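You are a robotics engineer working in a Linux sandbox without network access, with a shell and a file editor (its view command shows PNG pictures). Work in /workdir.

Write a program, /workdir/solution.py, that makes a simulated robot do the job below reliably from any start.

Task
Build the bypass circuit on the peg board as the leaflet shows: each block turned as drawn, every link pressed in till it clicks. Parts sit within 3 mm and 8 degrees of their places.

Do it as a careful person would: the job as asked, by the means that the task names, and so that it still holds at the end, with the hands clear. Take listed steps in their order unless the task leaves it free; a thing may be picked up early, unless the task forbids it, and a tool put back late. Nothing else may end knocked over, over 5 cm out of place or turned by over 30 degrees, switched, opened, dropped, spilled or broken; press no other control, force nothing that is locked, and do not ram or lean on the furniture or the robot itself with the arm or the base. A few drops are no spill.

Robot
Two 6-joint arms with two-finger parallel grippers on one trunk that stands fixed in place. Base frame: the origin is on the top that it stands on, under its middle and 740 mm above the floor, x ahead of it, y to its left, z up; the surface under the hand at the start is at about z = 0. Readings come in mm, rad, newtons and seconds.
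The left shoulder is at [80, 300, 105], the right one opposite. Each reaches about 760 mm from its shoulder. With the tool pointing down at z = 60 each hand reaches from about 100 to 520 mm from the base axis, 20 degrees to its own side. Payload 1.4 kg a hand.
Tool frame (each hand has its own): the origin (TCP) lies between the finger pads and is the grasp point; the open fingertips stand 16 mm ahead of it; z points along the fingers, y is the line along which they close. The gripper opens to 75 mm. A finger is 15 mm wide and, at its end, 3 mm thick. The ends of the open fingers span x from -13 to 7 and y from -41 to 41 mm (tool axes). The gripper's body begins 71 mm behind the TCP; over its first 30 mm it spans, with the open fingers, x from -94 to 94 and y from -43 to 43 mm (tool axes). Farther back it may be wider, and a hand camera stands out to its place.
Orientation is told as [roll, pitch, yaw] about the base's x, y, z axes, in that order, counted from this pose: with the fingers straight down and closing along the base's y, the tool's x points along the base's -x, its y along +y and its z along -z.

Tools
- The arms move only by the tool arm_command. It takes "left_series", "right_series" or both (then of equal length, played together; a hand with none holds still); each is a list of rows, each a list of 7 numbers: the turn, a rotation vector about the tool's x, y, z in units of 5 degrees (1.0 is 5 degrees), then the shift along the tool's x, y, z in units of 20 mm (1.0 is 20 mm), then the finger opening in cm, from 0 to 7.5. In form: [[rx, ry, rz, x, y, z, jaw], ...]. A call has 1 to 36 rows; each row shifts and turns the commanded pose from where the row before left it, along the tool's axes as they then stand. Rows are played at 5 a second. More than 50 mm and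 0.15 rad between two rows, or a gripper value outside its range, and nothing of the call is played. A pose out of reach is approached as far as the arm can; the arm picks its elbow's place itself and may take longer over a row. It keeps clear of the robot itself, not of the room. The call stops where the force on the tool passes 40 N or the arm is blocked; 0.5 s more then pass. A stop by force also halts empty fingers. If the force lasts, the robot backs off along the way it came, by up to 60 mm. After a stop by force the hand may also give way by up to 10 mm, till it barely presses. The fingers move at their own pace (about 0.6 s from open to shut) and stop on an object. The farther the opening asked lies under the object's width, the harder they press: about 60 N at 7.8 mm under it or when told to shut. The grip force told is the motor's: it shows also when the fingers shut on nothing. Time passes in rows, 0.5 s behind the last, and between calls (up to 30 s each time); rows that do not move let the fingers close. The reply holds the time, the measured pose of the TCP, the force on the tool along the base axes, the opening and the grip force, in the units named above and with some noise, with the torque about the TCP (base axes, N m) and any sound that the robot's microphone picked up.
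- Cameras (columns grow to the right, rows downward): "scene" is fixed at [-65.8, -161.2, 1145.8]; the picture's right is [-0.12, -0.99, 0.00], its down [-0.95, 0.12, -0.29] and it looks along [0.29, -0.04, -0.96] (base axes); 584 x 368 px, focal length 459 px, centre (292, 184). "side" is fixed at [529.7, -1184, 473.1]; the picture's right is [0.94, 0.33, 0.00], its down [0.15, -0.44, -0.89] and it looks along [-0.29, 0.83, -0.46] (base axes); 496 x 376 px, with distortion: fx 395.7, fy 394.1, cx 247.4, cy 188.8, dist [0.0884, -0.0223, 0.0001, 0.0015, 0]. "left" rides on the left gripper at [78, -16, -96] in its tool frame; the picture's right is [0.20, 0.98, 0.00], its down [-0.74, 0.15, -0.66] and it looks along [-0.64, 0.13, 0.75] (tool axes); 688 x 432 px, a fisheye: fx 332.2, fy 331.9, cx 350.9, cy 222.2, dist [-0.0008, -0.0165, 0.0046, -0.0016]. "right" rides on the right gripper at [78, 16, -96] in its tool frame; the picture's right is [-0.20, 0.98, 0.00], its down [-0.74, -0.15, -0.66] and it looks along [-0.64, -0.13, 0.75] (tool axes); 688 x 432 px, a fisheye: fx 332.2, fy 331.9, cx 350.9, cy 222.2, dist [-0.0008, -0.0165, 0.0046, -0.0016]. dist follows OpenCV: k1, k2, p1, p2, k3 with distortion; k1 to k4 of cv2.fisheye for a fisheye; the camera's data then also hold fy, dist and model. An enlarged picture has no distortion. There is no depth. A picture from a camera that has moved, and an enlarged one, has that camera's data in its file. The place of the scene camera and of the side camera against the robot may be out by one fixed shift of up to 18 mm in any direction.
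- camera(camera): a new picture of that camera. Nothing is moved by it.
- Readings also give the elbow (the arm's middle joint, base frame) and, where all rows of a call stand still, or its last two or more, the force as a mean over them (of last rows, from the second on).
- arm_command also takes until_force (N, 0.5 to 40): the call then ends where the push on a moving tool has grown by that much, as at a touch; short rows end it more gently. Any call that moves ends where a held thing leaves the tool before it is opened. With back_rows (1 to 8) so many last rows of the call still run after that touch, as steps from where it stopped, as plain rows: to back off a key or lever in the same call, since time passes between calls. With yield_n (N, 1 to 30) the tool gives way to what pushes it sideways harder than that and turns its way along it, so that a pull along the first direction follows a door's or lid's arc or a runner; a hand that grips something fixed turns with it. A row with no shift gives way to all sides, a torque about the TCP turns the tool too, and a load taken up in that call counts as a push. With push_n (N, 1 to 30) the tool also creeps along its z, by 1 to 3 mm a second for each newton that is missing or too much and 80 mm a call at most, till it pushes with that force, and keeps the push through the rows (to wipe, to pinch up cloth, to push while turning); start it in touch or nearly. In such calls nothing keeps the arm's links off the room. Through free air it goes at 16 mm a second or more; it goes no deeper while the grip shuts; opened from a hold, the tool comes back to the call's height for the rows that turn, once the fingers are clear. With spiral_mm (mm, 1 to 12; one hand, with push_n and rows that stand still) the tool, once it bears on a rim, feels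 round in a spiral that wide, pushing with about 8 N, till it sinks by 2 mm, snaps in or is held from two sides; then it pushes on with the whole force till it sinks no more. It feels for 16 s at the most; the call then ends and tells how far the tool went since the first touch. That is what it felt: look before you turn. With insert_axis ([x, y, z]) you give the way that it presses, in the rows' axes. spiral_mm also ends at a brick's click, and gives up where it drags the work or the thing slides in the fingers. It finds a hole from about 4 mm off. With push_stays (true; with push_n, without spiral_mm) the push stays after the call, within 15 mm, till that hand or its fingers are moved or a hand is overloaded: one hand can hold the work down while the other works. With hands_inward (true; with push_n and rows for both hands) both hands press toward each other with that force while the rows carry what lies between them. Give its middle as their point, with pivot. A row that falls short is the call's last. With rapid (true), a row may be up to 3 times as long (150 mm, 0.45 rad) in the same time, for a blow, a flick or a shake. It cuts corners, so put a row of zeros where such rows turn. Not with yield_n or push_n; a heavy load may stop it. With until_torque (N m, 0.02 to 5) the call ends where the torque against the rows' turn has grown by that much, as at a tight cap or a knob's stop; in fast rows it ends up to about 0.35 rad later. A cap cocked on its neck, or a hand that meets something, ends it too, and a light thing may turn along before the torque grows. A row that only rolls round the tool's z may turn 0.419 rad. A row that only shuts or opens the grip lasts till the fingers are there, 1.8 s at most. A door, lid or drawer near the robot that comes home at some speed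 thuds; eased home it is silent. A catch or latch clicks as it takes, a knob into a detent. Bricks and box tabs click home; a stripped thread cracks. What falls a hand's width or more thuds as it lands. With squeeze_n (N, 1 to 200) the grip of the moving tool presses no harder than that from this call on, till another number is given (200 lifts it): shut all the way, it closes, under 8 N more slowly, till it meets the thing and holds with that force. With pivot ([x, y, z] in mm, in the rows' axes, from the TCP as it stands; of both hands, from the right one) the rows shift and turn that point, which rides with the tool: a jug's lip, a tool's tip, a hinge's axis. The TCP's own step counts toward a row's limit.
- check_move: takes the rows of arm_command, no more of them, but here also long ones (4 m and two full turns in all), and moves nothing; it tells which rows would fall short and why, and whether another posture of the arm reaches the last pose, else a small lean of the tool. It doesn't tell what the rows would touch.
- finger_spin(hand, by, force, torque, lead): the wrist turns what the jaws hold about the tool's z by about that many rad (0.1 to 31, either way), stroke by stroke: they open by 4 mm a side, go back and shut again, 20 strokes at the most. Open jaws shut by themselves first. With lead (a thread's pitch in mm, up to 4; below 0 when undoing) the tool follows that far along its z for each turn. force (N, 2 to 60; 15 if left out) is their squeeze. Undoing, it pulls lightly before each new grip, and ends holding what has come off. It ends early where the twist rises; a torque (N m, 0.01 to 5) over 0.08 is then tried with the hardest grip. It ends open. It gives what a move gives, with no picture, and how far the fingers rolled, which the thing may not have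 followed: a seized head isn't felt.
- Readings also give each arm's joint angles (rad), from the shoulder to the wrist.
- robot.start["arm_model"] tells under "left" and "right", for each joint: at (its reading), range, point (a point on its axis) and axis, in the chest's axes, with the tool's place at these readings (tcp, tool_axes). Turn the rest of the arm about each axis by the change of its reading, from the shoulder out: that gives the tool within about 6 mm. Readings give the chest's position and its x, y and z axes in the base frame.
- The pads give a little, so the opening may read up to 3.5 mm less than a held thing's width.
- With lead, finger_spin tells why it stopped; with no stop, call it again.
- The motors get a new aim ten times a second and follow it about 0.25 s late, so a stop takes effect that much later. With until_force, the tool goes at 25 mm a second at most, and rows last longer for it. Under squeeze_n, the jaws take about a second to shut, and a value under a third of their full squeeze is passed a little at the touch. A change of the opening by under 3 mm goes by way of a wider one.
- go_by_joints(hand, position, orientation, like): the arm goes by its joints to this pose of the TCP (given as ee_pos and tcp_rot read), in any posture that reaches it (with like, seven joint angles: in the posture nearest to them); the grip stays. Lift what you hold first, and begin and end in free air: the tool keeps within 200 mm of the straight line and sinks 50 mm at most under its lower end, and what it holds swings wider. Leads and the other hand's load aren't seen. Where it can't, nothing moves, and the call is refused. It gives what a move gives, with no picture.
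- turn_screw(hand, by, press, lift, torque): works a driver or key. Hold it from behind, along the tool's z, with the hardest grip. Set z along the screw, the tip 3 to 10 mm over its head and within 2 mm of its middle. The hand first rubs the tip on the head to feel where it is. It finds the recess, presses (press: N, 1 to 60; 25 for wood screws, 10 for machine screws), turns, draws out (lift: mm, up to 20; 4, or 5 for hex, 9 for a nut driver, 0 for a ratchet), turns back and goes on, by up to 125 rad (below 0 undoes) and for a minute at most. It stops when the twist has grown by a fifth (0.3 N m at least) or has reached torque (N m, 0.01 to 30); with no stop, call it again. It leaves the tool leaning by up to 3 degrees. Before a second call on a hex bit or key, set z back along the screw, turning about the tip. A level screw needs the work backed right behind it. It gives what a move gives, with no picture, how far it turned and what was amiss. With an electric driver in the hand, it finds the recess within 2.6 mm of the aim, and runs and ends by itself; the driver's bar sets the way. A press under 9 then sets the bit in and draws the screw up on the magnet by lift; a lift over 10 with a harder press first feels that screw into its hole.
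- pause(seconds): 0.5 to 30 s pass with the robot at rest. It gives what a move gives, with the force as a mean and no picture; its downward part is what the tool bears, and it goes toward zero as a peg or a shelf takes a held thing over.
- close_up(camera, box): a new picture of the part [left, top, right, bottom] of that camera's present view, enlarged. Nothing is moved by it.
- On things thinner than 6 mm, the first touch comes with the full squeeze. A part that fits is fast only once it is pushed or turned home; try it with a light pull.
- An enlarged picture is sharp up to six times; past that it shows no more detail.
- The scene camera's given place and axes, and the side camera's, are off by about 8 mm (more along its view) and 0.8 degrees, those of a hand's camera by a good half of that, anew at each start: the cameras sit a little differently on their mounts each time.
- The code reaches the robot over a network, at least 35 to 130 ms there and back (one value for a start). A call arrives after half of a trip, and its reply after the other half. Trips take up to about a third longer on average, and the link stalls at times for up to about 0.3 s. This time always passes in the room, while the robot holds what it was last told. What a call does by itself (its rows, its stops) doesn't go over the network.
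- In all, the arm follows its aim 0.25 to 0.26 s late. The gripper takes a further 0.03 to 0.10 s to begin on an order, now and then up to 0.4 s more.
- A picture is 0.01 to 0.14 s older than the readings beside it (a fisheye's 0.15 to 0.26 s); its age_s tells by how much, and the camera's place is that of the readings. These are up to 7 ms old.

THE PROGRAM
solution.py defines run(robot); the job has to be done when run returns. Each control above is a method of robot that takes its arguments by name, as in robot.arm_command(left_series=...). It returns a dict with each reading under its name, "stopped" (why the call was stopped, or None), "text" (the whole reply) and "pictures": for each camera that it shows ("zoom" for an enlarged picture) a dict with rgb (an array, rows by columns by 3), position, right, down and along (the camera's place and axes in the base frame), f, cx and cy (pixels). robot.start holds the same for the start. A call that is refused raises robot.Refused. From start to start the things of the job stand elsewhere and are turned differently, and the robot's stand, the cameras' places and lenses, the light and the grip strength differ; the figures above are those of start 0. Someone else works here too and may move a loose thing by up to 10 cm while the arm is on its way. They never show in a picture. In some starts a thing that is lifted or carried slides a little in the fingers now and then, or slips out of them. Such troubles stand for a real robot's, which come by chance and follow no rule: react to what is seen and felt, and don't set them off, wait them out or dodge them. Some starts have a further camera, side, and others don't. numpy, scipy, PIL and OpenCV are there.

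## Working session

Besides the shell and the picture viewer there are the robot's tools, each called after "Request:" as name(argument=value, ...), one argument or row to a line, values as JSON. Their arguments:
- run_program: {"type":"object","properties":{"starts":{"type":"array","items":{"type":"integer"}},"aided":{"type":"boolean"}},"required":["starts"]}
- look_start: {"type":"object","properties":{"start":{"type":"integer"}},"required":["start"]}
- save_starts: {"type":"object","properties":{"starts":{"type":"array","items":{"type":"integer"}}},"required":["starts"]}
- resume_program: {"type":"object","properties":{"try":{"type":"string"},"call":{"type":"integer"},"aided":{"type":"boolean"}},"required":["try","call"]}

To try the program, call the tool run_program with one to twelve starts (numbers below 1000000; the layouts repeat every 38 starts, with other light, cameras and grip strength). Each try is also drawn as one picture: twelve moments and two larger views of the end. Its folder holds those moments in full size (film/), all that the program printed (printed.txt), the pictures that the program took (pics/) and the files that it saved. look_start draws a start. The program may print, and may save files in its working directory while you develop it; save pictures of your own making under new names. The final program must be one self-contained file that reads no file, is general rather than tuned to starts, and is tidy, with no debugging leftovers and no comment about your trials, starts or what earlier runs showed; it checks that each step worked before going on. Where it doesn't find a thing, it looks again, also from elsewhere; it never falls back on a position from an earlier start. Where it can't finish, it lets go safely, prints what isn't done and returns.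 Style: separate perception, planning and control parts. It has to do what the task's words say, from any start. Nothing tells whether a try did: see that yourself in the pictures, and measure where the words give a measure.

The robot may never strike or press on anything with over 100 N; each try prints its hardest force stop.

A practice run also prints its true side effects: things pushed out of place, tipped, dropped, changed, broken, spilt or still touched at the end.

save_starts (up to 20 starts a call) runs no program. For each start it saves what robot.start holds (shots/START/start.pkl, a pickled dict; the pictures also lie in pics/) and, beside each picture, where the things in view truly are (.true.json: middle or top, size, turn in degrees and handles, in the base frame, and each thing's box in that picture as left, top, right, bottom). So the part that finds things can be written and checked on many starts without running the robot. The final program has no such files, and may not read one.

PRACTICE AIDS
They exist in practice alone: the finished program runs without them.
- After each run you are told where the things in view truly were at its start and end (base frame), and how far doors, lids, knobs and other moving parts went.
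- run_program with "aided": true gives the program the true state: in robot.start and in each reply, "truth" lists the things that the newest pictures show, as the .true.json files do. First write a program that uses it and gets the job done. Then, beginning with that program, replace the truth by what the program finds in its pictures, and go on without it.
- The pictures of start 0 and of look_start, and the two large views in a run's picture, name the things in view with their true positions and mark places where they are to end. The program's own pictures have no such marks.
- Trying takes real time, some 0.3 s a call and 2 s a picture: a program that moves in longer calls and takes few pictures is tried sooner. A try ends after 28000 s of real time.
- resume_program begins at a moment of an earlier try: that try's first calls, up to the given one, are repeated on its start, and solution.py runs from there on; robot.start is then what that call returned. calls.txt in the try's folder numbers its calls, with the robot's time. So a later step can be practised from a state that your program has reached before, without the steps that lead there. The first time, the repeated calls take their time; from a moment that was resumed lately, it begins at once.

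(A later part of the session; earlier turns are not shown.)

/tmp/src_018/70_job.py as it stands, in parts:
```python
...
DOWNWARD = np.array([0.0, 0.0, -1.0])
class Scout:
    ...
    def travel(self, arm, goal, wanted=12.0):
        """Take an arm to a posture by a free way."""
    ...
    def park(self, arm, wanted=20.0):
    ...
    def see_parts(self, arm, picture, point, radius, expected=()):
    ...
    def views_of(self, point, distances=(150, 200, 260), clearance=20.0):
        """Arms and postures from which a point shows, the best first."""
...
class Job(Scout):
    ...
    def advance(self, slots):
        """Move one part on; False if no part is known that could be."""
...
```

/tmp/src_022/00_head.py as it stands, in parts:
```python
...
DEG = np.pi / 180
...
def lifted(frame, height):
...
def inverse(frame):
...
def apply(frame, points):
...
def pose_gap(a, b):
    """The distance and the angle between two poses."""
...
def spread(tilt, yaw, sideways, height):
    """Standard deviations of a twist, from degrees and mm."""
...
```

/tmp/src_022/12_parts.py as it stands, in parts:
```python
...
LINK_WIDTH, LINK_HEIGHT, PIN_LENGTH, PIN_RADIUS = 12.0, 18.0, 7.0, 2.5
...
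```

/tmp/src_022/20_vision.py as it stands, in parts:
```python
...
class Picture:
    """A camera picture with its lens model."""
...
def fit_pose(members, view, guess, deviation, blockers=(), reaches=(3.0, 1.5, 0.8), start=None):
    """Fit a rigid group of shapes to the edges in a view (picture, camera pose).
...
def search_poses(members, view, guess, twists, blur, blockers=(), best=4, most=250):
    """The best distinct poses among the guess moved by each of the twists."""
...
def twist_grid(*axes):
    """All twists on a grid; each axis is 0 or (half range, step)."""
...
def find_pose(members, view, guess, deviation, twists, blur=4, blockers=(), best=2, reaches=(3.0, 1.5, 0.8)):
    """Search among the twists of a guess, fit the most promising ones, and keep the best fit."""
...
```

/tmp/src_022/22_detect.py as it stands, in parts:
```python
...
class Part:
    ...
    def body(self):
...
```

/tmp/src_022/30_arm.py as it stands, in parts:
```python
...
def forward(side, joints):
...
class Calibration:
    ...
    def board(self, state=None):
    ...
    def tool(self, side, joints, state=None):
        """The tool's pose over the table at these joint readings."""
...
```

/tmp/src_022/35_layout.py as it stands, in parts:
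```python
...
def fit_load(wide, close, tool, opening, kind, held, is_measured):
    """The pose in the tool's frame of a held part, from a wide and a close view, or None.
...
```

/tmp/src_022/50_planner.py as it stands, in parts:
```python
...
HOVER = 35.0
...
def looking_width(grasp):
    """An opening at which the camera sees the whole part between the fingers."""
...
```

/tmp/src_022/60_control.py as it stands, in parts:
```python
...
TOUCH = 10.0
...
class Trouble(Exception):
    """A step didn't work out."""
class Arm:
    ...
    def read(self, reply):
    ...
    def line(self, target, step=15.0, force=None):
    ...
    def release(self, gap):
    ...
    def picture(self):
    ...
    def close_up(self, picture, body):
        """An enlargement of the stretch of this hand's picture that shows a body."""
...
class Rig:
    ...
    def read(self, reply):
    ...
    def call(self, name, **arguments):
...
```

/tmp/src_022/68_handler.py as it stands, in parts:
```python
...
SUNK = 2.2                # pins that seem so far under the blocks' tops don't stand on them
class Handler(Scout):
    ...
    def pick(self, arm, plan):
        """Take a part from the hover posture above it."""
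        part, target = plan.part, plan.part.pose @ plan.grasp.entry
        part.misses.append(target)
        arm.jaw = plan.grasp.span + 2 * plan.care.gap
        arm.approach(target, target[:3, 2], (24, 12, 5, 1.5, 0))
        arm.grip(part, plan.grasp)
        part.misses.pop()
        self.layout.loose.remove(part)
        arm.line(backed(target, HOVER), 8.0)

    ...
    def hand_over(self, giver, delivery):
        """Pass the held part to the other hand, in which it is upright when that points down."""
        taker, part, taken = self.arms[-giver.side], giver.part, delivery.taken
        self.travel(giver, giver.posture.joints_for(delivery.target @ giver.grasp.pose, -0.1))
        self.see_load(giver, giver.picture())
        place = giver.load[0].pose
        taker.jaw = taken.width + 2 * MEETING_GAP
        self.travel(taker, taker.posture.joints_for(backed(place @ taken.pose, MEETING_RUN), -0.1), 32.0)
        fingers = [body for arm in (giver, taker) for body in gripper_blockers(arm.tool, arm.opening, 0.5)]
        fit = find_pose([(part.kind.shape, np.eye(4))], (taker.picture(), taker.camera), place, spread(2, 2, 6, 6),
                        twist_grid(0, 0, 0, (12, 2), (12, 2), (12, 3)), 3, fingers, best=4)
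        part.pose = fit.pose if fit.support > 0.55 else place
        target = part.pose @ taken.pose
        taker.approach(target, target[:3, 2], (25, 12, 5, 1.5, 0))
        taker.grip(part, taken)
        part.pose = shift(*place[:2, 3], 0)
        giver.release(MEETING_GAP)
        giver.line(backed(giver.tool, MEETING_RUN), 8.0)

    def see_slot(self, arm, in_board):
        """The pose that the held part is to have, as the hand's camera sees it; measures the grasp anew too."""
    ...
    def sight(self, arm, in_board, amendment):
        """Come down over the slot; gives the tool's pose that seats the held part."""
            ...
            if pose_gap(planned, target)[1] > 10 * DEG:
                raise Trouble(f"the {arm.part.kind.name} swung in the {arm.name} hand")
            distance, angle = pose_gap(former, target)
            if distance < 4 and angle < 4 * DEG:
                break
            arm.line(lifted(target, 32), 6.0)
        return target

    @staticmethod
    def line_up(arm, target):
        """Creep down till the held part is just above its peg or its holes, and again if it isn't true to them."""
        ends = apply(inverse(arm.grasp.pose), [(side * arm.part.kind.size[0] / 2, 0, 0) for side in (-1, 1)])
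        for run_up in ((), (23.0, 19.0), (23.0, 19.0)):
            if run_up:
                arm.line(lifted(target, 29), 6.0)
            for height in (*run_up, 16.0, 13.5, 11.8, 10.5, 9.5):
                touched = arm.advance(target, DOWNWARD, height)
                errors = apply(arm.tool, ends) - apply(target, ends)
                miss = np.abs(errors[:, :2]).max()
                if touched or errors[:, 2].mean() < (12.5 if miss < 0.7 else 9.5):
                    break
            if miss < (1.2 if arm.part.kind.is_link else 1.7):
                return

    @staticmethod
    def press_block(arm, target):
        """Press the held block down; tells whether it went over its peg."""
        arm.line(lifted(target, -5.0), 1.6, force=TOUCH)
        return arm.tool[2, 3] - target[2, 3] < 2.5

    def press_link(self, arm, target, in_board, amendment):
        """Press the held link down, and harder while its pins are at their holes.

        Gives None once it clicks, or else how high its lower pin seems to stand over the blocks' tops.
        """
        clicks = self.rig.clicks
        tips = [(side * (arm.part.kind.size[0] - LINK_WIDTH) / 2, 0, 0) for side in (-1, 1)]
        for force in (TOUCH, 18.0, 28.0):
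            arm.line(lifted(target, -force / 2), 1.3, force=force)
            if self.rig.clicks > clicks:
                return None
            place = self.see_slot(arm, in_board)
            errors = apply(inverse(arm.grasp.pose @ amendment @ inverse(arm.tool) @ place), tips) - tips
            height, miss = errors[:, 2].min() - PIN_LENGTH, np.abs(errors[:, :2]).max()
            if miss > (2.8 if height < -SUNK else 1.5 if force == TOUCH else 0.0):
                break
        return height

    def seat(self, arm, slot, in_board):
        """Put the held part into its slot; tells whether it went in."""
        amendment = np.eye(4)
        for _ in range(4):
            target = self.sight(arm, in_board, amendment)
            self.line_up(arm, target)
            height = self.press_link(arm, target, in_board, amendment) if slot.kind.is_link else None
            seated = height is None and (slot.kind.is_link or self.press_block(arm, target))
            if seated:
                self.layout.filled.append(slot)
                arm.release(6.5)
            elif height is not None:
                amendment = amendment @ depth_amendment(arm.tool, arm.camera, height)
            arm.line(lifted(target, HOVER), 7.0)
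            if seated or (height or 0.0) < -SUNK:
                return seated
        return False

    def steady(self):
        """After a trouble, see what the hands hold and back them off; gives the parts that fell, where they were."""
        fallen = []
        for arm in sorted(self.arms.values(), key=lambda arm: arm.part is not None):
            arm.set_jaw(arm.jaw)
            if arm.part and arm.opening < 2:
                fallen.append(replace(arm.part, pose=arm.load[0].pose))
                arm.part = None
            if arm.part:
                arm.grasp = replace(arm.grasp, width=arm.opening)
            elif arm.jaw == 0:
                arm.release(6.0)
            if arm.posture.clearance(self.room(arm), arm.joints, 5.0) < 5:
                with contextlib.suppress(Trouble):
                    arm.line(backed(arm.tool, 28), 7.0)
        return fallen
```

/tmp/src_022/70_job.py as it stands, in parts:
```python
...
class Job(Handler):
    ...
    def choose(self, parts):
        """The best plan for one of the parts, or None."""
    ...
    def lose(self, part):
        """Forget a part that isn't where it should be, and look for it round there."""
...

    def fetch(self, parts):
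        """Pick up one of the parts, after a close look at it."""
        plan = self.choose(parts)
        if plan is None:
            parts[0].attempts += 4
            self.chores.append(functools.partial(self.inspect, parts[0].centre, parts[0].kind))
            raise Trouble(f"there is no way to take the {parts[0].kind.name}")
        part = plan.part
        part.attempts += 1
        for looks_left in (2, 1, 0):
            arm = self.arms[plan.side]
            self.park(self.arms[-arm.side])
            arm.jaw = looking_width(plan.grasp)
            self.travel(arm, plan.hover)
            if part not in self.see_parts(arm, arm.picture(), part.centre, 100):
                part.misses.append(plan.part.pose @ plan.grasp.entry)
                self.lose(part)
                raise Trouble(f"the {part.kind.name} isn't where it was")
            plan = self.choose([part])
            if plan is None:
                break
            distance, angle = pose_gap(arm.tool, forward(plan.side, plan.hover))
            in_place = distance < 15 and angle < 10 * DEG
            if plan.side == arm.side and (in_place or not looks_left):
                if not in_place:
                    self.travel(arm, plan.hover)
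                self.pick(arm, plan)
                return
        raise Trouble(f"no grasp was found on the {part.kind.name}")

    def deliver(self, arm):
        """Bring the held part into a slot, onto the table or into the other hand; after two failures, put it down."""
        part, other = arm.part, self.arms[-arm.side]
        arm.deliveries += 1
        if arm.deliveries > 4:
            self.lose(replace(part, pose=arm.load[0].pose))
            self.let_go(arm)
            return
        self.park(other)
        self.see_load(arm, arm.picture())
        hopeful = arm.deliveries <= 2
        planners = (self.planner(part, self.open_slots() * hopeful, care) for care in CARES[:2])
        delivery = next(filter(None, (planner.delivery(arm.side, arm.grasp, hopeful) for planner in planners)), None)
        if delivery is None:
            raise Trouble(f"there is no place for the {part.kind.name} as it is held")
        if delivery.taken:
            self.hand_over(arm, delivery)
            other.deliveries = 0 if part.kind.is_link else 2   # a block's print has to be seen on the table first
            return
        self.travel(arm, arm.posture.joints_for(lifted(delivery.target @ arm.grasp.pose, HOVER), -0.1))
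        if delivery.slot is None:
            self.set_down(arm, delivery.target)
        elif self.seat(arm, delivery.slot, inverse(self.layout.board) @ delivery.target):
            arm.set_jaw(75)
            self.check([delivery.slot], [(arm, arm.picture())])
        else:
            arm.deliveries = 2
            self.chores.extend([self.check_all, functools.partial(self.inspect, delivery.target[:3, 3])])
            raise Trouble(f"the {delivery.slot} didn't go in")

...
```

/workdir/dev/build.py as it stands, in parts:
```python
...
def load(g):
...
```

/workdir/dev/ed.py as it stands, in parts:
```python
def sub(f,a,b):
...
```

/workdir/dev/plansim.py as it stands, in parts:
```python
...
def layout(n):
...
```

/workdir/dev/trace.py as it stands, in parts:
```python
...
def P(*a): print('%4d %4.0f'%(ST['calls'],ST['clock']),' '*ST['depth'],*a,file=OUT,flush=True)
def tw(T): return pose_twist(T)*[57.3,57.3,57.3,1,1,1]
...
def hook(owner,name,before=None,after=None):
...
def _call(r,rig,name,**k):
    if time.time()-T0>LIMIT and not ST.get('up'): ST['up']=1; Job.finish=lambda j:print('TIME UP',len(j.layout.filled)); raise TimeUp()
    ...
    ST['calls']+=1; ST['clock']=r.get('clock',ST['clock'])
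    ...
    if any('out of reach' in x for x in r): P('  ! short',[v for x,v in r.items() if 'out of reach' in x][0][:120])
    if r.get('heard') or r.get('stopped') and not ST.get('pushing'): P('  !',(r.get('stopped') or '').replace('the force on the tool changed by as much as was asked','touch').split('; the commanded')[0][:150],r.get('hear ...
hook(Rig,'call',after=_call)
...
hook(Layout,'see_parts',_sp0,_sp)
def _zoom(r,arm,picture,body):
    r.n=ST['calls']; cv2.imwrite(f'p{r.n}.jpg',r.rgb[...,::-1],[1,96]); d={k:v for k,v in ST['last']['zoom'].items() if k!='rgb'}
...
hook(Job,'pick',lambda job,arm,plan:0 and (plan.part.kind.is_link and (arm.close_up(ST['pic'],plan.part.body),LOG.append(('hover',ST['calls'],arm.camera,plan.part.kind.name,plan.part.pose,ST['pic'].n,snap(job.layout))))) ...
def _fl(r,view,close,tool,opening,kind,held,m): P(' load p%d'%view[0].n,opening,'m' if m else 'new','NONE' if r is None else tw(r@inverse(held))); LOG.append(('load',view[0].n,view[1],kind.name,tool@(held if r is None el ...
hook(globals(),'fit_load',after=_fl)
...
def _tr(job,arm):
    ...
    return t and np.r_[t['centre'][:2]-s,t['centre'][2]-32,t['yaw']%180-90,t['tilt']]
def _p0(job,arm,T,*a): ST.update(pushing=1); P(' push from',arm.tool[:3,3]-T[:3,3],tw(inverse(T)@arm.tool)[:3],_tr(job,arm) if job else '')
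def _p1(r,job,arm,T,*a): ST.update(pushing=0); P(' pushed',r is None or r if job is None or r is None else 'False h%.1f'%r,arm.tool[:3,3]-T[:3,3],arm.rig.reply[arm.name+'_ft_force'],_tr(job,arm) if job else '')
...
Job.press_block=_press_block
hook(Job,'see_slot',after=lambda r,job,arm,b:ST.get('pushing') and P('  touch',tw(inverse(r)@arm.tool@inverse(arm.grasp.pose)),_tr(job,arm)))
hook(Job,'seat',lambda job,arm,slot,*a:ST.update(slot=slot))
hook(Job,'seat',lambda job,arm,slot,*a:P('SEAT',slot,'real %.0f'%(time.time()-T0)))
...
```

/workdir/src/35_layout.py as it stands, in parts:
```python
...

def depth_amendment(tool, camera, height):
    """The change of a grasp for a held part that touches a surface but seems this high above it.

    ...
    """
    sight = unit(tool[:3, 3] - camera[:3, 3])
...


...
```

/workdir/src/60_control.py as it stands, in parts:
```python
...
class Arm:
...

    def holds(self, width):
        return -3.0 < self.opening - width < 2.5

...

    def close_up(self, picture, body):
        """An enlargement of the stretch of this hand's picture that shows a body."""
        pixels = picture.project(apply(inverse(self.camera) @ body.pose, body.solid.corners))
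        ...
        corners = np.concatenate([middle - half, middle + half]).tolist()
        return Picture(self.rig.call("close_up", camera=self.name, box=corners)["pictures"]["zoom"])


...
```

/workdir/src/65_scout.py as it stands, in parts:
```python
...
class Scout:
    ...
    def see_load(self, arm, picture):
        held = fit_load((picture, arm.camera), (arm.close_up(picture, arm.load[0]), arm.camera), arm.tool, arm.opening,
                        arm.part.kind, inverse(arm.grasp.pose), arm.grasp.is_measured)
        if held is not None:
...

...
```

```bash
cd /workdir/dev; export OMP_NUM_THREADS=1; time python3 hand.py; cat rl.py; cat ../src/20_vision.py | sed -n 75,205p
```

```text
021_start11 842 sho [-1.6  2.8  0.2] 0.86 84 | [-1.4  3.   0.3] 0.89 127 |
021_start17 273 sho [-1.4 -1.6  0.1] 0.89 87 | [-1.9 -1.4  1.1] 0.94 134 |
021_start17 872 sho [ 5.  -3.7 -4. ] 0.86 151 | [ 4.4 -3.8 -2.7] 0.92 240 |
021_start3 777 sho [-0.5  1.9  2.1] 0.78 71 | [-0.4  1.7  2.4] 0.80 104 |
021_start3 834 sho [ 0.8 -0.6 -0.9] 0.78 59 | [ 0.8 -0.4 -0.6] 0.81 92 |
021_start3 925 sho [-0.3  0.4 -1.1] 0.93 109 | [-0.4  0.6 -0.6] 0.94 155 |
021_start9 1082 lon [ 0.1 -1.2 -0.6] 0.86 157 | [ 0.1 -1.3  0.2] 0.82 199 |
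022_start10 815 lon [-1.5 -1.8  2.6] 0.91 135 | [-1.4 -1.7  2.6] 0.97 207 |
022_start14 223 lon [-0.5  0.   1.7] 0.85 96 | [-0.2 -0.1  1.5] 0.93 158 |
022_start14 806 lon [-2.1 -0.9  4.3] 0.89 140 | [-1.9 -1.   3.8] 0.89 187 |
022_start14 890 sho [ 9.7 -3.5 -8.6] 0.84 134 | [ 5.7 -3.1 -4.6] 0.90 226 |
022_start14 915 sho [ 1.7 -1.1  1.5] 0.86 137 | [ 2.5 -1.3  0.6] 0.79 157 |
022_start8 273 sho [-3.1  2.8  2.5] 0.86 75 | [-3.3  2.9  3.1] 0.79 74 |
022_start8 796 sho [0.5 2.7 0.9] 0.82 78 | [-0.1  2.8  2.3] 0.86 123 |
022_start8 855 sho [ 5.5 -3.9 -0.7] 0.66 56 | [ 5.5 -3.9 -0.1] 0.69 84 |
022_start8 935 sho [1.2 2.6 2.6] 0.86 69 | [0.9 2.5 3.2] 0.88 102 |
022_start8 990 sho [0.7 3.1 1.5] 0.92 91 | [0.8 3.3 1.6] 0.92 127 |
from data import *
class Run:
    def __init__(s,name):
        s.dir=glob.glob(f'/workdir/runs/{name}*')[0]; s.log=pickle.load(open(s.dir+'/log.pkl','rb')); s.meta={e[1]:e for e in s.log if e[0] in('pic','scene')}
    def pic(s,n):
        e=s.meta[n]; rgb=cv2.imread(glob.glob(f'{s.dir}/p{n}.*')[0])[...,::-1].copy()
        if e[0]=='pic': return Picture({**e[2],'rgb':rgb})
        return Picture(dict(rgb=rgb,f=e[2][0],cx=e[3][0]+.5,cy=e[3][1]+.5,position=e[4][:3,3],right=e[4][:3,0],down=e[4][:3,1],along=e[4][:3,2]))
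    def get(s,what,n=None): return [e for e in s.log if e[0]==what and (n is None or e[1]==n)]
    def robot(s,n):
        e=s.meta[n]
        if e[0]=='scene': return [b for k in (1,-1) for b in arm_bodies(k,parked(k)+[0,0,0,.05,0,0],75)]
        _,_,_,side,cam,tool,op,q,q2=e; return gripper_blockers(tool,op)+arm_bodies(side,q,op)[:2]+arm_bodies(-side,q2,75)
def restore(d):
    C=Calibration(); C.state=d['state'].copy() if len(d['state'])==34 else np.r_[d['state'][:3],np.zeros(7),d['state'][3:]]
    if d['cov'].shape==C.covariance.shape: C.covariance=d['cov'].copy()
    L=Layout(C); L.rack=d['rack']; L.leaflet=d['leaflet']; L.clutter=[Body(Solid(c,spacing=20.),np.eye(4),5.) for c in d['clutter']]
    L.loose=[Part(NAME[k],p,db,sc) for k,p,db,sc in d['loose']]; L.filled=[SLOTS[i] for i in d['filled']]; L.cell_doubts=d['cell_doubts'].copy() if 'cell_doubts' in d else np.where(d['seen'],3.,np.inf); return L
def ps(p): return f'{p.kind.name[:3]}({p.centre[0]:.0f},{p.centre[1]:.0f},{p.centre[2]:.0f} {att(p.pose)} {yaw_of(p.pose)/DEG:.0f} s{p.score:.0f})'
def crop(p,cam,kind,T,half=60,k=2,dots=True,bl=()):
    im=overlay(p,cam,[(kind.shape,np.eye(4))],T,bl,k=k) if dots else cv2.resize(p.rgb[...,::-1].copy(),None,fx=k,fy=k,interpolation=cv2.INTER_CUBIC)
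    u=np.clip(p.project(apply(inverse(cam)@T,kind.centre)),half,[p.width-half,p.height-half]).astype(int); return im[(u[1]-half)*k:(u[1]+half)*k,(u[0]-half)*k:(u[0]+half)*k].copy()
def label(im,t): cv2.putText(im,t,(2,13),0,.45,(0,255,255),1,cv2.LINE_AA); return im
def sheet(ims,cols,f='/tmp/o.png'):
    ims=list(ims); ims+=[np.zeros_like(ims[0])]*(-len(ims)%cols); cv2.imwrite(f,np.vstack([np.hstack(ims[i:i+cols]) for i in range(0,len(ims),cols)]))
                         [0, zoom, lens["cy"] - 0.5 - zoom * (tile["cy"] - 0.5)]])
        covered = cv2.warpAffine(np.ones(tile["rgb"].shape[:2], np.uint8), warp, rgb.shape[1::-1], flags=cv2.INTER_NEAREST)
        rgb[covered > 0] = cv2.warpAffine(tile["rgb"], warp, rgb.shape[1::-1], flags=cv2.INTER_CUBIC,
                                          borderMode=cv2.BORDER_REPLICATE)[covered > 0]
    return Picture({**whole, **lens, "fy": lens["f"], "rgb": rgb})


@dataclass
class Fit:
    pose: np.ndarray          # of the fitted group, in the frame of the view
    information: np.ndarray   # 6 x 6, on a twist in the group's own frame
    support: float            # share of the visible outline that lies on an edge
    firmness: float           # the same share for the edges of the worst supported direction
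    count: int                # number of visible outline points
    score: float              # outline points on an edge less those off one, less the strain on the prior

    @property
    def covariance(self):
        return np.linalg.inv(self.information + np.diag(spread(30, 30, 100, 100) ** -2))


def visible_outline(members, blockers, group, camera):
    """Outline of the members (shape, pose in the group) in the group's frame.

    The blocking bodies stand in the same frame as the group and the camera.
    """
    eye = apply(inverse(group), camera[:3, 3])
    found = []
    for index, (shape, frame) in enumerate(members):
        points, tangents, signs = shape.outline(apply(inverse(frame), eye))
        found.append((apply(frame, points), tangents @ frame[:3, :3].T, signs, np.full(len(signs), index)))
    points, tangents, signs, owners = map(np.concatenate, zip(*found))
    shown = ~hidden(apply(group, points), camera[:3, 3], blockers)
    for index, (shape, frame) in enumerate(members):
        others = shown & (owners != index)
        shown[others] = ~hidden(points[others], eye, [Body(solid, frame, -0.05) for solid in shape.covers])
    return points[shown], tangents[shown], signs[shown]


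def image_normals(picture, seen, points, tangents):
    """Pixels of outline points and the unit normals to the left of their tangents."""
    pixels = picture.project(apply(seen, points))
    along = unit(picture.project(apply(seen, points + 0.05 * tangents)) - pixels)
    return pixels, along[..., ::-1] * [1, -1]


def fit_pose(members, view, guess, deviation, blockers=(), reaches=(3.0, 1.5, 0.8), start=None):
    """Fit a rigid group of shapes to the edges in a view (picture, camera pose).

    The guess with its deviation (of a twist in the group's frame) is the prior.
    Edges are sought within each of the reaches (mm) in turn.
    """
    picture, camera = view
    prior = np.diag(1 / np.square(deviation))
    group = guess if start is None else start
    for reach in reaches:
        points, tangents, signs = visible_outline(members, blockers, group, camera)
        seen = inverse(camera) @ group
        pixels, normals = image_normals(picture, seen, points, tangents)
        inside = picture.contains(pixels)
        if inside.sum() < 8:
            return Fit(guess, np.zeros((6, 6)), 0.0, 0.0, 0, 0.0)
        points, pixels, normals, signs = points[inside], pixels[inside], normals[inside], signs[inside]
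        motion = np.stack([np.sum((picture.project(apply(seen, points + 0.01 * axis)) - pixels) * normals, 1) / 0.01
                           for axis in np.eye(3)], 1)
        rows, scales = np.hstack([np.cross(points, motion), motion]), np.linalg.norm(motion, axis=1)
        window = np.maximum(reach * scales, 2.0)
        offsets, strengths = picture.edge_offsets(pixels, normals, signs, int(np.ceil(window.max())))
        strengths = np.where(np.abs(offsets) <= window[:, None], strengths, 0)
        trust = np.clip((strengths - 1.2) / 5, 0, 1) * np.sqrt(strengths / (strengths.max(1, keepdims=True) + 1e-6))
        noise = np.hypot(0.45, 0.1 * scales)
        away = pose_twist(inverse(guess) @ group)
        step = np.zeros(6)
        for narrowing in (0.6, 0.45, 0.33, 0.25, 0.2, 0.2):
            width = np.hypot(noise, narrowing * reach * scales)
            errors = offsets - (rows @ step)[:, None]
            weights = trust * np.exp(-0.5 * (errors / width[:, None]) ** 2)
            chosen = np.arange(len(rows)), weights.argmax(1)
            weight = weights[chosen] / (6 * width ** 2)
            information = rows.T @ (rows * weight[:, None])
            step = np.linalg.solve(information + prior, rows.T @ (weight * offsets[chosen]) - prior @ away)
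        group = group @ twist_pose(step)
    closeness = (np.exp(-(errors / (2 * width[:, None])) ** 4) * np.clip(strengths - 1.2, 0, 1)).max(1)
    strain = (away + step) @ prior @ (away + step)
    firmness = np.linalg.eigvals(np.linalg.solve(normals.T @ normals + np.eye(2), normals.T * closeness @ normals))
    return Fit(group, information, closeness.mean(), firmness.real.min(), len(rows),
               np.sum(2 * closeness - 1) - 1.5 * strain)


def search_poses(members, view, guess, twists, blur, blockers=(), best=4, most=250):
    """The best distinct poses among the guess moved by each of the twists."""
    picture, camera = view
    points, tangents, _ = visible_outline(members, blockers, guess, camera)
    seen = inverse(camera) @ guess
    inside = np.flatnonzero(picture.contains(picture.project(apply(seen, points))))
    if len(inside) < 10:
        return [guess]
    picked = inside[np.linspace(0, len(inside) - 1, min(most, len(inside))).astype(int)]
    points, tangents = points[picked], tangents[picked]
    maps = picture.edge_maps(blur)
    scores, probes = [], []
    for chunk in np.array_split(twists, len(twists) // 1000 + 1):
        turns = turn(chunk[:, :3]).transpose(0, 2, 1)
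        pixels, normals = image_normals(picture, seen, points @ turns + chunk[:, None, 3:], tangents @ turns)
        bins = np.round(np.arctan2(normals[..., 1], normals[..., 0]) * 8 / np.pi).astype(int) % 8
        cells = np.clip(np.round(pixels), 0, [picture.width - 1, picture.height - 1]).astype(int)
        scores.append(np.where(picture.contains(pixels), maps[bins, cells[..., 1], cells[..., 0]], 0.15).mean(1))
        probes.append(pixels[:, ::max(1, len(points) // 8)])
    scores, probes = np.concatenate(scores), np.concatenate(probes)
    found = []
    for _ in range(best):
        top = scores.argmax()
        found.append(guess @ twist_pose(twists[top]))
        scores[np.linalg.norm(probes - probes[top], axis=-1).max(1) < 2 * blur] = -1
    return found


def twist_grid(*axes):
    """All twists on a grid; each axis is 0 or (half range, step)."""
    values = [[0.0] if not axis else np.arange(-int(axis[0] / axis[1]), int(axis[0] / axis[1]) + 1) * axis[1]
              for axis in axes]
    return np.stack(np.meshgrid(*values, indexing="ij"), -1).reshape(-1, 6)


def find_pose(members, view, guess, deviation, twists, blur=4, blockers=(), best=2, reaches=(3.0, 1.5, 0.8)):
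    """Search among the twists of a guess, fit the most promising ones, and keep the best fit."""
    return max((fit_pose(members, view, guess, deviation, blockers, reaches, start)
                for start in search_poses(members, view, guess, twists, blur, blockers, best)),
               key=lambda fit: fit.score)


real	0m4.328s
user	0m4.145s
sys	0m0.172s
```

```bash
cd /workdir/dev; cat ed.py; cat > /tmp/e1.py <<'EOF'
import sys; sys.path.insert(0,'/workdir/dev')
from ed import sub
s=open('/workdir/src/68_handler.py').read()
a=s.index('    @staticmethod\n    def line_up'); b=s.index('    def steady(self)')
new='''    @staticmethod
    def line_up(arm, target):
        """Creep down till the held part is just above its peg or its holes, and again if it isn't true to them."""
        for run_up in ((), (23.0, 19.0), (23.0, 19.0)):
            if run_up:
                arm.line(lifted(target, 29), 6.0)
            for aim in (*run_up, 16.0, 13.5, 11.8, 10.5, 9.5):
                touched = arm.advance(target, DOWNWARD, aim)
                height, miss = arm.load_error(target)
                if touched or height < (12.5 if miss < 0.7 else 9.5):
                    break
            if miss < (1.2 if arm.part.kind.is_link else 1.7):
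                return

    def press(self, arm, target):
        """Press the held part down step by step, but not once it slides aside; tells whether it went home.

        A link is home when it clicks, a block when it is down on the board.
        """
        clicks, is_link = self.rig.clicks, arm.part.kind.is_link
        arm.line(lifted(target, 3.0), 1.4, force=TOUCH)
        for step in itertools.count():
            height, miss = arm.load_error(target)
            has_entered = height < PIN_LENGTH - SUNK
            if self.rig.clicks > clicks or (not is_link and height < 1.0):
                return True
            if miss > (3.0 if has_entered or not is_link else 1.8) or step >= (7 if has_entered and is_link else 4):
                return not is_link and height < 2.5
            arm.line(lifted(arm.tool, -3.0) if has_entered else lifted(target, height - 3.0), 1.6, force=28.0)

    def pin_height(self, arm, in_board, amendment):
        """How high the held link's lower pin seems to stand over the blocks' tops."""
        place = self.see_slot(arm, in_board)
        link = inverse(place) @ arm.tool @ inverse(arm.grasp.pose @ amendment)
        tips = [(side * (arm.part.kind.size[0] - LINK_WIDTH) / 2, 0, 0) for side in (-1, 1)]
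        return apply(link, tips)[:, 2].min() - PIN_LENGTH

    def seat(self, arm, slot, in_board):
        """Put the held part into its slot; tells whether it went in."""
        amendment = np.eye(4)
        for _ in range(4):
            target = self.sight(arm, in_board, amendment)
            self.line_up(arm, target)
            is_home, height = self.press(arm, target), 0.0
            if is_home:
                self.layout.filled.append(slot)
                arm.release(6.5)
            elif slot.kind.is_link:
                height = self.pin_height(arm, in_board, amendment)
                amendment = amendment @ depth_amendment(arm.tool, arm.camera, height)
            arm.line(lifted(target, HOVER), 7.0)
            if is_home or height < -SUNK:
                return is_home
        return False

'''
open('/workdir/src/68_handler.py','w').write(s[:a]+new+s[b:])
sub('60','''    def holds(self, width):''','''    def load_error(self, target):
        """How far the held part is above where a pose of the tool would put it, and how far aside its worse end is."""
        ends = apply(inverse(self.grasp.pose), [(side * self.part.kind.size[0] / 2, 0, 0) for side in (-1, 1)])
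        errors = apply(self.tool, ends) - apply(target, ends)
        return errors[:, 2].mean(), np.abs(errors[:, :2]).max()

    def holds(self, width):''')
sub('68','''        part.misses.append(target)
        arm.jaw''','''        arm.jaw''')
sub('68','''        part.misses.pop()
''','')
sub('68','''        fit = find_pose([(part.kind.shape, np.eye(4))], (taker.picture(), taker.camera), place, spread(2, 2, 6, 6),
                        twist_grid(0, 0, 0, (12, 2), (12, 2), (12, 3)), 3, fingers, best=4)
        part.pose = fit.pose if fit.support > 0.55 else place
''','''        part.pose = fit_offered(*taker.views_of(giver.load[0], taker.picture()), fingers, part.kind, place)
''')
sub('60','''    def close_up(self, picture, body):
        """An enlargement of the stretch of this hand's picture that shows a body."""''','''    def views_of(self, body, picture):
        """This hand's present view, and an enlargement of the stretch of it that shows a body."""''')
sub('60','''        return Picture(self.rig.call("close_up", camera=self.name, box=corners)["pictures"]["zoom"])
''','''        close = Picture(self.rig.call("close_up", camera=self.name, box=corners)["pictures"]["zoom"])
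        return (picture, self.camera), (close, self.camera)
''')
sub('65','''        held = fit_load((picture, arm.camera), (arm.close_up(picture, arm.load[0]), arm.camera), arm.tool, arm.opening,
                        arm.part.kind, inverse(arm.grasp.pose), arm.grasp.is_measured)''','''        held = fit_load(*arm.views_of(arm.load[0], picture), arm.tool, arm.opening, arm.part.kind,
                        inverse(arm.grasp.pose), arm.grasp.is_measured)''')
sub('35','''def depth_amendment(''','''def fit_offered(wide, close, fingers, kind, place):
    """The pose of a part that the other hand holds out at about this place."""
    twists = twist_grid(0, 0, 0, (8, 2), (8, 2), (6, 3))
    fit = max((fit_pose([(shape, np.eye(4))], close, place, spread(1.5, 1.5, 3, 3), fingers, (3, 1.5, 0.8, 0.5), start)
               for start in search_poses([(kind.shape, np.eye(4))], wide, place, twists, 3, fingers)
               for shape in kind.close_shapes), key=lambda fit: fit.score)
    return fit.pose if fit.support > 0.55 else place


def depth_amendment(''')
s=open('/workdir/src/70_job.py').read()
a=s.index('    def fetch(self, parts):'); b=s.index('    def deliver(self, arm)')
new='''    def look_closely(self, plan):
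        """Go to the hover posture of a plan and see the part from there; gives a fresh plan for it."""
        arm, part = self.arms[plan.side], plan.part
        self.park(self.arms[-arm.side])
        arm.jaw = looking_width(plan.grasp)
        self.travel(arm, plan.hover)
        if part not in self.see_parts(arm, arm.picture(), part.centre, 100):
            self.lose(part)
            raise Trouble(f"the {part.kind.name} isn't where it was")
        if (fresh := self.choose([part])) is None:
            raise Trouble(f"no grasp was found on the {part.kind.name}")
        return fresh

    def fetch(self, parts):
        """Pick up one of the parts, after a close look at it."""
        if (plan := self.choose(parts)) is None:
            parts[0].attempts += 4
            self.chores.append(functools.partial(self.inspect, parts[0].centre, parts[0].kind))
            raise Trouble(f"there is no way to take the {parts[0].kind.name}")
        plan.part.attempts += 1
        try:
            for looks_left in (2, 1, 0):
                arm, plan = self.arms[plan.side], self.look_closely(plan)
                distance, angle = pose_gap(arm.tool, forward(plan.side, plan.hover))
                is_in_place = distance < 15 and angle < 10 * DEG
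                if plan.side == arm.side and (is_in_place or not looks_left):
                    if not is_in_place:
                        self.travel(arm, plan.hover)
                    return self.pick(arm, plan)
            raise Trouble(f"neither hand is sure of the {plan.part.kind.name}")
        except Trouble:
            plan.part.misses.append(plan.part.pose @ plan.grasp.entry)
            raise

'''
open('/workdir/src/70_job.py','w').write(s[:a]+new+s[b:])
# trace
s=open('/workdir/dev/trace.py').read()
a=s.index('def _zoom('); b=s.index('def _fl(')
s=s[:a]+'''def _zoom(r,arm,body,picture):
    r=r[1][0]; r.n=ST['calls']; cv2.imwrite(f'p{r.n}.jpg',r.rgb[...,::-1],[1,96]); d={k:v for k,v in ST['last']['zoom'].items() if k!='rgb'}
    LOG.append(('pic',r.n,d,arm.side,arm.camera,arm.tool,arm.opening,arm.joints,arm.rig.arms[-arm.side].joints))
hook(Arm,'views_of',after=_zoom)
hook(globals(),'fit_offered',after=lambda r,wide,close,f,k,place:(P(' offered p%d'%wide[0].n,wide[1][:3,:3].T@(apply(r,k.centre)-apply(place,k.centre))),LOG.append(('offered',wide[0].n,wide[1],k.name,r,place))))
'''+s[b:]
a=s.index('def _p0('); b=s.index("hook(Job,'see_slot'")
s=s[:a]+'''def _p0(job,arm,T,*a): ST.update(pushing=1,steps=[]); P(' push from',arm.tool[:3,3]-T[:3,3],tw(inverse(T)@arm.tool)[:3],_tr(job,arm))
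def _p1(r,job,arm,T,*a): ST.update(pushing=0); P(' pushed',r,arm.tool[:3,3]-T[:3,3],' '.join(ST['steps']),_tr(job,arm))
hook(Job,'press',_p0,_p1)
hook(Arm,'load_error',after=lambda r,arm,T:ST.get('pushing') and ST['steps'].append('%.1f/%.1f/%.0fN'%(*r,arm.rig.reply[arm.name+'_ft_force'][2])))
hook(Job,'pin_height',after=lambda r,job,arm,*a:P('  touch h%.1f'%r))
'''+s[s.index("hook(Job,'seat',lambda job,arm,slot,*a:ST"):]
s=s.replace("if r.get('heard') or r.get('stopped') and not ST.get('pushing'):","if (r.get('heard') or r.get('stopped')) and not ST.get('pushing'):")
open('/workdir/dev/trace.py','w').write(s)
EOF
python3 /tmp/e1.py; python3 build.py trace.py; python3 lint.py; grep -n "close_up\|views_of" ../src/*.py
```

```text
def sub(f,a,b):
    import glob
    f=glob.glob('/workdir/src/'+f+'*.py')[0] if '/' not in f else f
    s=open(f).read(); assert s.count(a)==1,(f,a,s.count(a)); open(f,'w').write(s.replace(a,b))
2426 lines
undefined []
unused ['KINDS', 'PAD_MIDDLE', 'run']
self attrs []
long [374, 494, 1138, 1283, 1580, 1885]
../src/60_control.py:144:    def views_of(self, body, picture):
../src/60_control.py:150:        close = Picture(self.rig.call("close_up", camera=self.name, box=corners)["pictures"]["zoom"])
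../src/60_control.py:186:        tiles = [self.call("close_up", camera="scene", box=corners)["pictures"]["zoom"] for corners in boxes]
../src/65_scout.py:62:        held = fit_load(*arm.views_of(arm.load[0], picture), arm.tool, arm.opening, arm.part.kind,
../src/65_scout.py:72:    def views_of(self, point, distances, clearance):
../src/65_scout.py:84:        for arm, joints in self.views_of(point, distances, clearance):
../src/68_handler.py:49:        part.pose = fit_offered(*taker.views_of(giver.load[0], taker.picture()), fingers, part.kind, place)
```

```bash
cd /workdir/dev; sed -i 's/def views_of(self, body, picture)/def two_views(self, body, picture)/' ../src/60_control.py; sed -i 's/arm.views_of(arm.load/arm.two_views(arm.load/' ../src/65_scout.py; sed -i 's/taker.views_of(/taker.two_views(/' ../src/68_handler.py; sed -i "s/hook(Arm,'views_of'/hook(Arm,'two_views'/" trace.py; python3 build.py trace.py; python3 lint.py; cd ..; python3 -c "
import solution" && rm -f out.txt
```

```text
2426 lines
undefined []
unused ['KINDS', 'PAD_MIDDLE', 'run']
self attrs []
long [374, 494, 1138, 1283, 1580, 1885]
```

Request:
run_program(
  starts=[12,13,15,19],
  aided=true,
)

```text
start 12: the program ran to its end; ended at 2190 s after 1091 calls; force stops 0; side effects: none; picture: runs/023_start12/film.png
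truly, at the start (base frame, mm): inlet block middle [33.0, 108.0, 9.0], turned -130.0 degrees; outlet block middle [385.0, 277.0, 9.0], turned 59.0 degrees; tee block middle [279.0, 143.0, 9.0], turned -159.0 degrees; tee block middle [526.0, 159.0, 9.0], turned 9.0 degrees; coil block middle [118.0, 51.0, 9.0], turned 136.0 degrees; sensor block middle [401.0, 153.0, 9.0], turned -83.0 degrees; elbow block middle [366.0, 85.0, 9.0], turned -43.0 degrees; elbow block middle [535.0, 252.0, 9.0], turned -11.0 degrees; elbow block middle [261.0, 273.0, 9.0], turned -172.0 degrees; elbow block middle [481.0, 83.0, 9.0], turned 112.0 degrees; short link middle [134.0, -36.0, 9.0], turned 8.0 degrees; short link middle [497.0, -425.0, 9.0], turned 95.0 degrees; short link middle [204.0, -203.0, 9.0], turned -12.0 degrees; short link middle [287.0, -264.0, 9.0], turned -16.0 degrees; short link middle [517.0, -504.0, 9.0], turned -91.0 degrees; short link middle [120.0, -219.0, 9.0], turned -63.0 degrees
truly, at the end (base frame, mm): inlet block middle [360.0, -10.0, 21.0], turned -90.0 degrees; outlet block middle [360.0, -130.0, 21.0], turned -90.0 degrees; tee block middle [360.0, -190.0, 21.0], turned -90.0 degrees; tee block middle [360.0, -70.0, 21.0], turned -90.0 degrees; coil block middle [432.0, -130.0, 21.0], turned 90.0 degrees; sensor block middle [288.0, -130.0, 21.0], turned 90.0 degrees; elbow block middle [288.0, -190.0, 21.0], turned 0.0 degrees; elbow block middle [288.0, -70.0, 21.0], turned -90.0 degrees; elbow block middle [432.0, -70.0, 21.0], turned -180.0 degrees; elbow block middle [432.0, -190.0, 21.0], turned 90.0 degrees; short link middle [288.0, -160.0, 32.0], turned 90.0 degrees; short link middle [360.0, -160.0, 32.0], turned 90.0 degrees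; short link middle [288.0, -100.0, 32.0], turned 91.0 degrees; short link middle [432.0, -160.0, 32.0], turned 90.0 degrees; short link middle [432.0, -100.0, 32.0], turned 90.0 degrees; short link middle [120.0, -219.0, 9.0], turned -63.0 degrees
Trouble: the sensor block isn't where it was.
Trouble: the left arm fell short.
Trouble: the left arm fell short.
Trouble: the left arm fell short.
Trouble: the left arm fell short.
Trouble: the left arm fell short.
Trouble: the left arm fell short.
Trouble: the left arm fell short.
Trouble: the left arm fell short.
Trouble: the left arm fell short.
Trouble: the left arm fell short.
Trouble: the short link isn't where it was.
Trouble: the left arm fell short.
Trouble: the left arm fell short.
Trouble: the left arm fell short.
Trouble: the left arm fell short.
Trouble: the left arm fell short.
Trouble: the left arm fell short.
Trouble: the left arm fell short.
Trouble: the left arm fell short.
Trouble: the left arm fell short.
Trouble: the left arm fell short.
Trouble: the left arm fell short.
Trouble: the left arm fell short.
Trouble: the left arm fell short.
Trouble: the left arm fell short.
Trouble: the left arm fell short.
Not done: long link at (-36, 30) on the board; short link at (0, 60) on the board.

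start 13: the program ran to its end; ended at 1335 s after 823 calls; force stops 0; side effects: none; picture: runs/023_start13/film.png
truly, at the start (base frame, mm): inlet block middle [419.0, -72.0, 9.0], turned -148.0 degrees; outlet block middle [624.0, 83.0, 9.0], turned 141.0 degrees; tee block middle [222.0, -374.0, 9.0], turned -146.0 degrees; tee block middle [93.0, -50.0, 9.0], turned -89.0 degrees; coil block middle [282.0, -78.0, 9.0], turned -145.0 degrees; sensor block middle [436.0, 5.0, 9.0], turned -1.0 degrees; elbow block middle [199.0, -34.0, 9.0], turned 40.0 degrees; elbow block middle [205.0, -148.0, 9.0], turned 178.0 degrees; elbow block middle [372.0, 233.0, 9.0], turned -90.0 degrees; elbow block middle [514.0, 58.0, 9.0], turned 1.0 degrees; short link middle [215.0, -288.0, 9.0], turned 82.0 degrees; short link middle [149.0, -328.0, 9.0], turned -112.0 degrees; short link middle [308.0, -670.0, 9.0], turned 134.0 degrees; short link middle [202.0, -515.0, 9.0], turned 76.0 degrees; short link middle [448.0, -651.0, 9.0], turned 17.0 degrees; short link middle [110.0, -516.0, 9.0], turned 147.0 degrees
truly, at the end (base frame, mm): inlet block middle [360.0, -160.0, 21.0], turned -90.0 degrees; outlet block middle [360.0, -280.0, 21.0], turned -91.0 degrees; tee block middle [360.0, -220.0, 21.0], turned -90.0 degrees; tee block middle [360.0, -340.0, 21.0], turned -90.0 degrees; coil block middle [432.0, -280.0, 21.0], turned 90.0 degrees; sensor block middle [288.0, -280.0, 21.0], turned -89.0 degrees; elbow block middle [288.0, -340.0, 21.0], turned 0.0 degrees; elbow block middle [432.0, -340.0, 21.0], turned 90.0 degrees; elbow block middle [432.0, -220.0, 21.0], turned 180.0 degrees; elbow block middle [288.0, -220.0,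 21.0], turned -90.0 degrees; short link middle [288.0, -310.0, 32.0], turned 90.0 degrees; short link middle [432.0, -310.0, 32.0], turned -90.0 degrees; short link middle [288.0, -250.0, 32.0], turned -91.0 degrees; short link middle [360.0, -310.0, 32.0], turned 90.0 degrees; short link middle [432.0, -250.0, 32.0], turned 90.0 degrees; short link middle [360.0, -190.0, 32.0], turned -90.0 degrees
Trouble: the coil block isn't where it was.
Trouble: neither hand is sure of the short link.
Trouble: neither hand is sure of the short link.
The circuit is built.

start 15: the program ran to its end; ended at 1437 s after 864 calls; force stops 0; side effects: none; picture: runs/023_start15/film.png
truly, at the start (base frame, mm): inlet block middle [196.0, 80.0, 9.0], turned -124.0 degrees; outlet block middle [470.0, 287.0, 9.0], turned 37.0 degrees; tee block middle [93.0, 59.0, 9.0], turned 26.0 degrees; tee block middle [191.0, 156.0, 9.0], turned 179.0 degrees; coil block middle [211.0, 231.0, 9.0], turned 47.0 degrees; sensor block middle [351.0, 469.0, 9.0], turned 68.0 degrees; elbow block middle [250.0, 423.0, 9.0], turned -138.0 degrees; elbow block middle [287.0, 302.0, 9.0], turned 139.0 degrees; elbow block middle [585.0, 363.0, 9.0], turned 30.0 degrees; elbow block middle [169.0, 371.0, 9.0], turned 54.0 degrees; short link middle [469.0, -214.0, 6.0], turned 89.0 degrees; short link middle [132.0, -86.0, 9.0], turned 4.0 degrees; short link middle [452.0, -338.0, 9.0], turned 167.0 degrees; short link middle [195.0, -63.0, 9.0], turned 167.0 degrees; short link middle [282.0, -104.0, 9.0], turned 155.0 degrees; short link middle [395.0, -100.0, 9.0], turned -44.0 degrees
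truly, at the end (base frame, mm): inlet block middle [360.0, 140.0, 21.0], turned -90.0 degrees; outlet block middle [360.0, 20.0, 21.0], turned -90.0 degrees; tee block middle [360.0, -40.0, 21.0], turned -90.0 degrees; tee block middle [360.0, 80.0, 21.0], turned -90.0 degrees; coil block middle [432.0, 20.0, 21.0], turned -90.0 degrees; sensor block middle [288.0, 20.0, 21.0], turned -90.0 degrees; elbow block middle [288.0, -40.0, 21.0], turned -1.0 degrees; elbow block middle [432.0, 80.0, 21.0], turned -180.0 degrees; elbow block middle [432.0, -40.0, 21.0], turned 90.0 degrees; elbow block middle [288.0, 80.0, 21.0], turned -90.0 degrees; short link middle [432.0, 50.0, 32.0], turned -90.0 degrees; short link middle [360.0, 110.0, 32.0], turned -90.0 degrees; short link middle [288.0, 50.0, 32.0], turned -90.0 degrees; short link middle [288.0, -10.0, 32.0], turned 90.0 degrees; short link middle [360.0, -10.0, 32.0], turned 90.0 degrees; short link middle [432.0, -10.0, 32.0], turned -89.0 degrees
The circuit is built.

start 19: the program ran to its end; ended at 1606 s after 1023 calls; force stops 0; side effects: none; picture: runs/023_start19/film.png
truly, at the start (base frame, mm): inlet block middle [110.0, 174.0, 9.0], turned 39.0 degrees; outlet block middle [333.0, 309.0, 9.0], turned 117.0 degrees; tee block middle [144.0, 295.0, 9.0], turned 109.0 degrees; tee block middle [303.0, 148.0, 9.0], turned -149.0 degrees; coil block middle [379.0, 231.0, 9.0], turned -114.0 degrees; sensor block middle [491.0, 217.0, 9.0], turned 101.0 degrees; elbow block middle [358.0, 410.0, 9.0], turned 117.0 degrees; elbow block middle [445.0, 141.0, 9.0], turned 143.0 degrees; elbow block middle [199.0, -49.0, 9.0], turned 36.0 degrees; elbow block middle [196.0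, 148.0, 9.0], turned -117.0 degrees; short link middle [476.0, -216.0, 9.0], turned 144.0 degrees; short link middle [165.0, -324.0, 9.0], turned -1.0 degrees; short link middle [379.0, -502.0, 9.0], turned -4.0 degrees; short link middle [503.0, -295.0, 9.0], turned -86.0 degrees; short link middle [227.0, -388.0, 14.0], turned 33.0 degrees; short link middle [207.0, -128.0, 9.0], turned 178.0 degrees
truly, at the end (base frame, mm): inlet block middle [360.0, 40.0, 21.0], turned -90.0 degrees; outlet block middle [360.0, -80.0, 21.0], turned -91.0 degrees; tee block middle [360.0, -20.0, 21.0], turned -90.0 degrees; tee block middle [360.0, -140.0, 21.0], turned -90.0 degrees; coil block middle [432.0, -80.0, 21.0], turned -90.0 degrees; sensor block middle [288.0, -80.0, 21.0], turned 90.0 degrees; elbow block middle [432.0, -140.0, 21.0], turned 90.0 degrees; elbow block middle [432.0, -20.0, 21.0], turned -180.0 degrees; elbow block middle [288.0, -140.0, 21.0], turned 0.0 degrees; elbow block middle [288.0, -20.0, 21.0], turned -90.0 degrees; short link middle [288.0, -110.0, 32.0], turned -90.0 degrees; short link middle [432.0, -50.0, 32.0], turned -90.0 degrees; short link middle [360.0, 10.0, 32.0], turned 90.0 degrees; short link middle [360.0, -110.0, 32.0], turned 90.0 degrees; short link middle [432.0, -110.0, 32.0], turned 90.0 degrees; short link middle [288.0, -50.0, 32.0], turned -89.0 degrees
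Trouble: the short link slipped in the right hand.
Trouble: the short link slipped in the right hand.
Trouble: the short link at (72, -60) on the board didn't go in.
The circuit is built.
```

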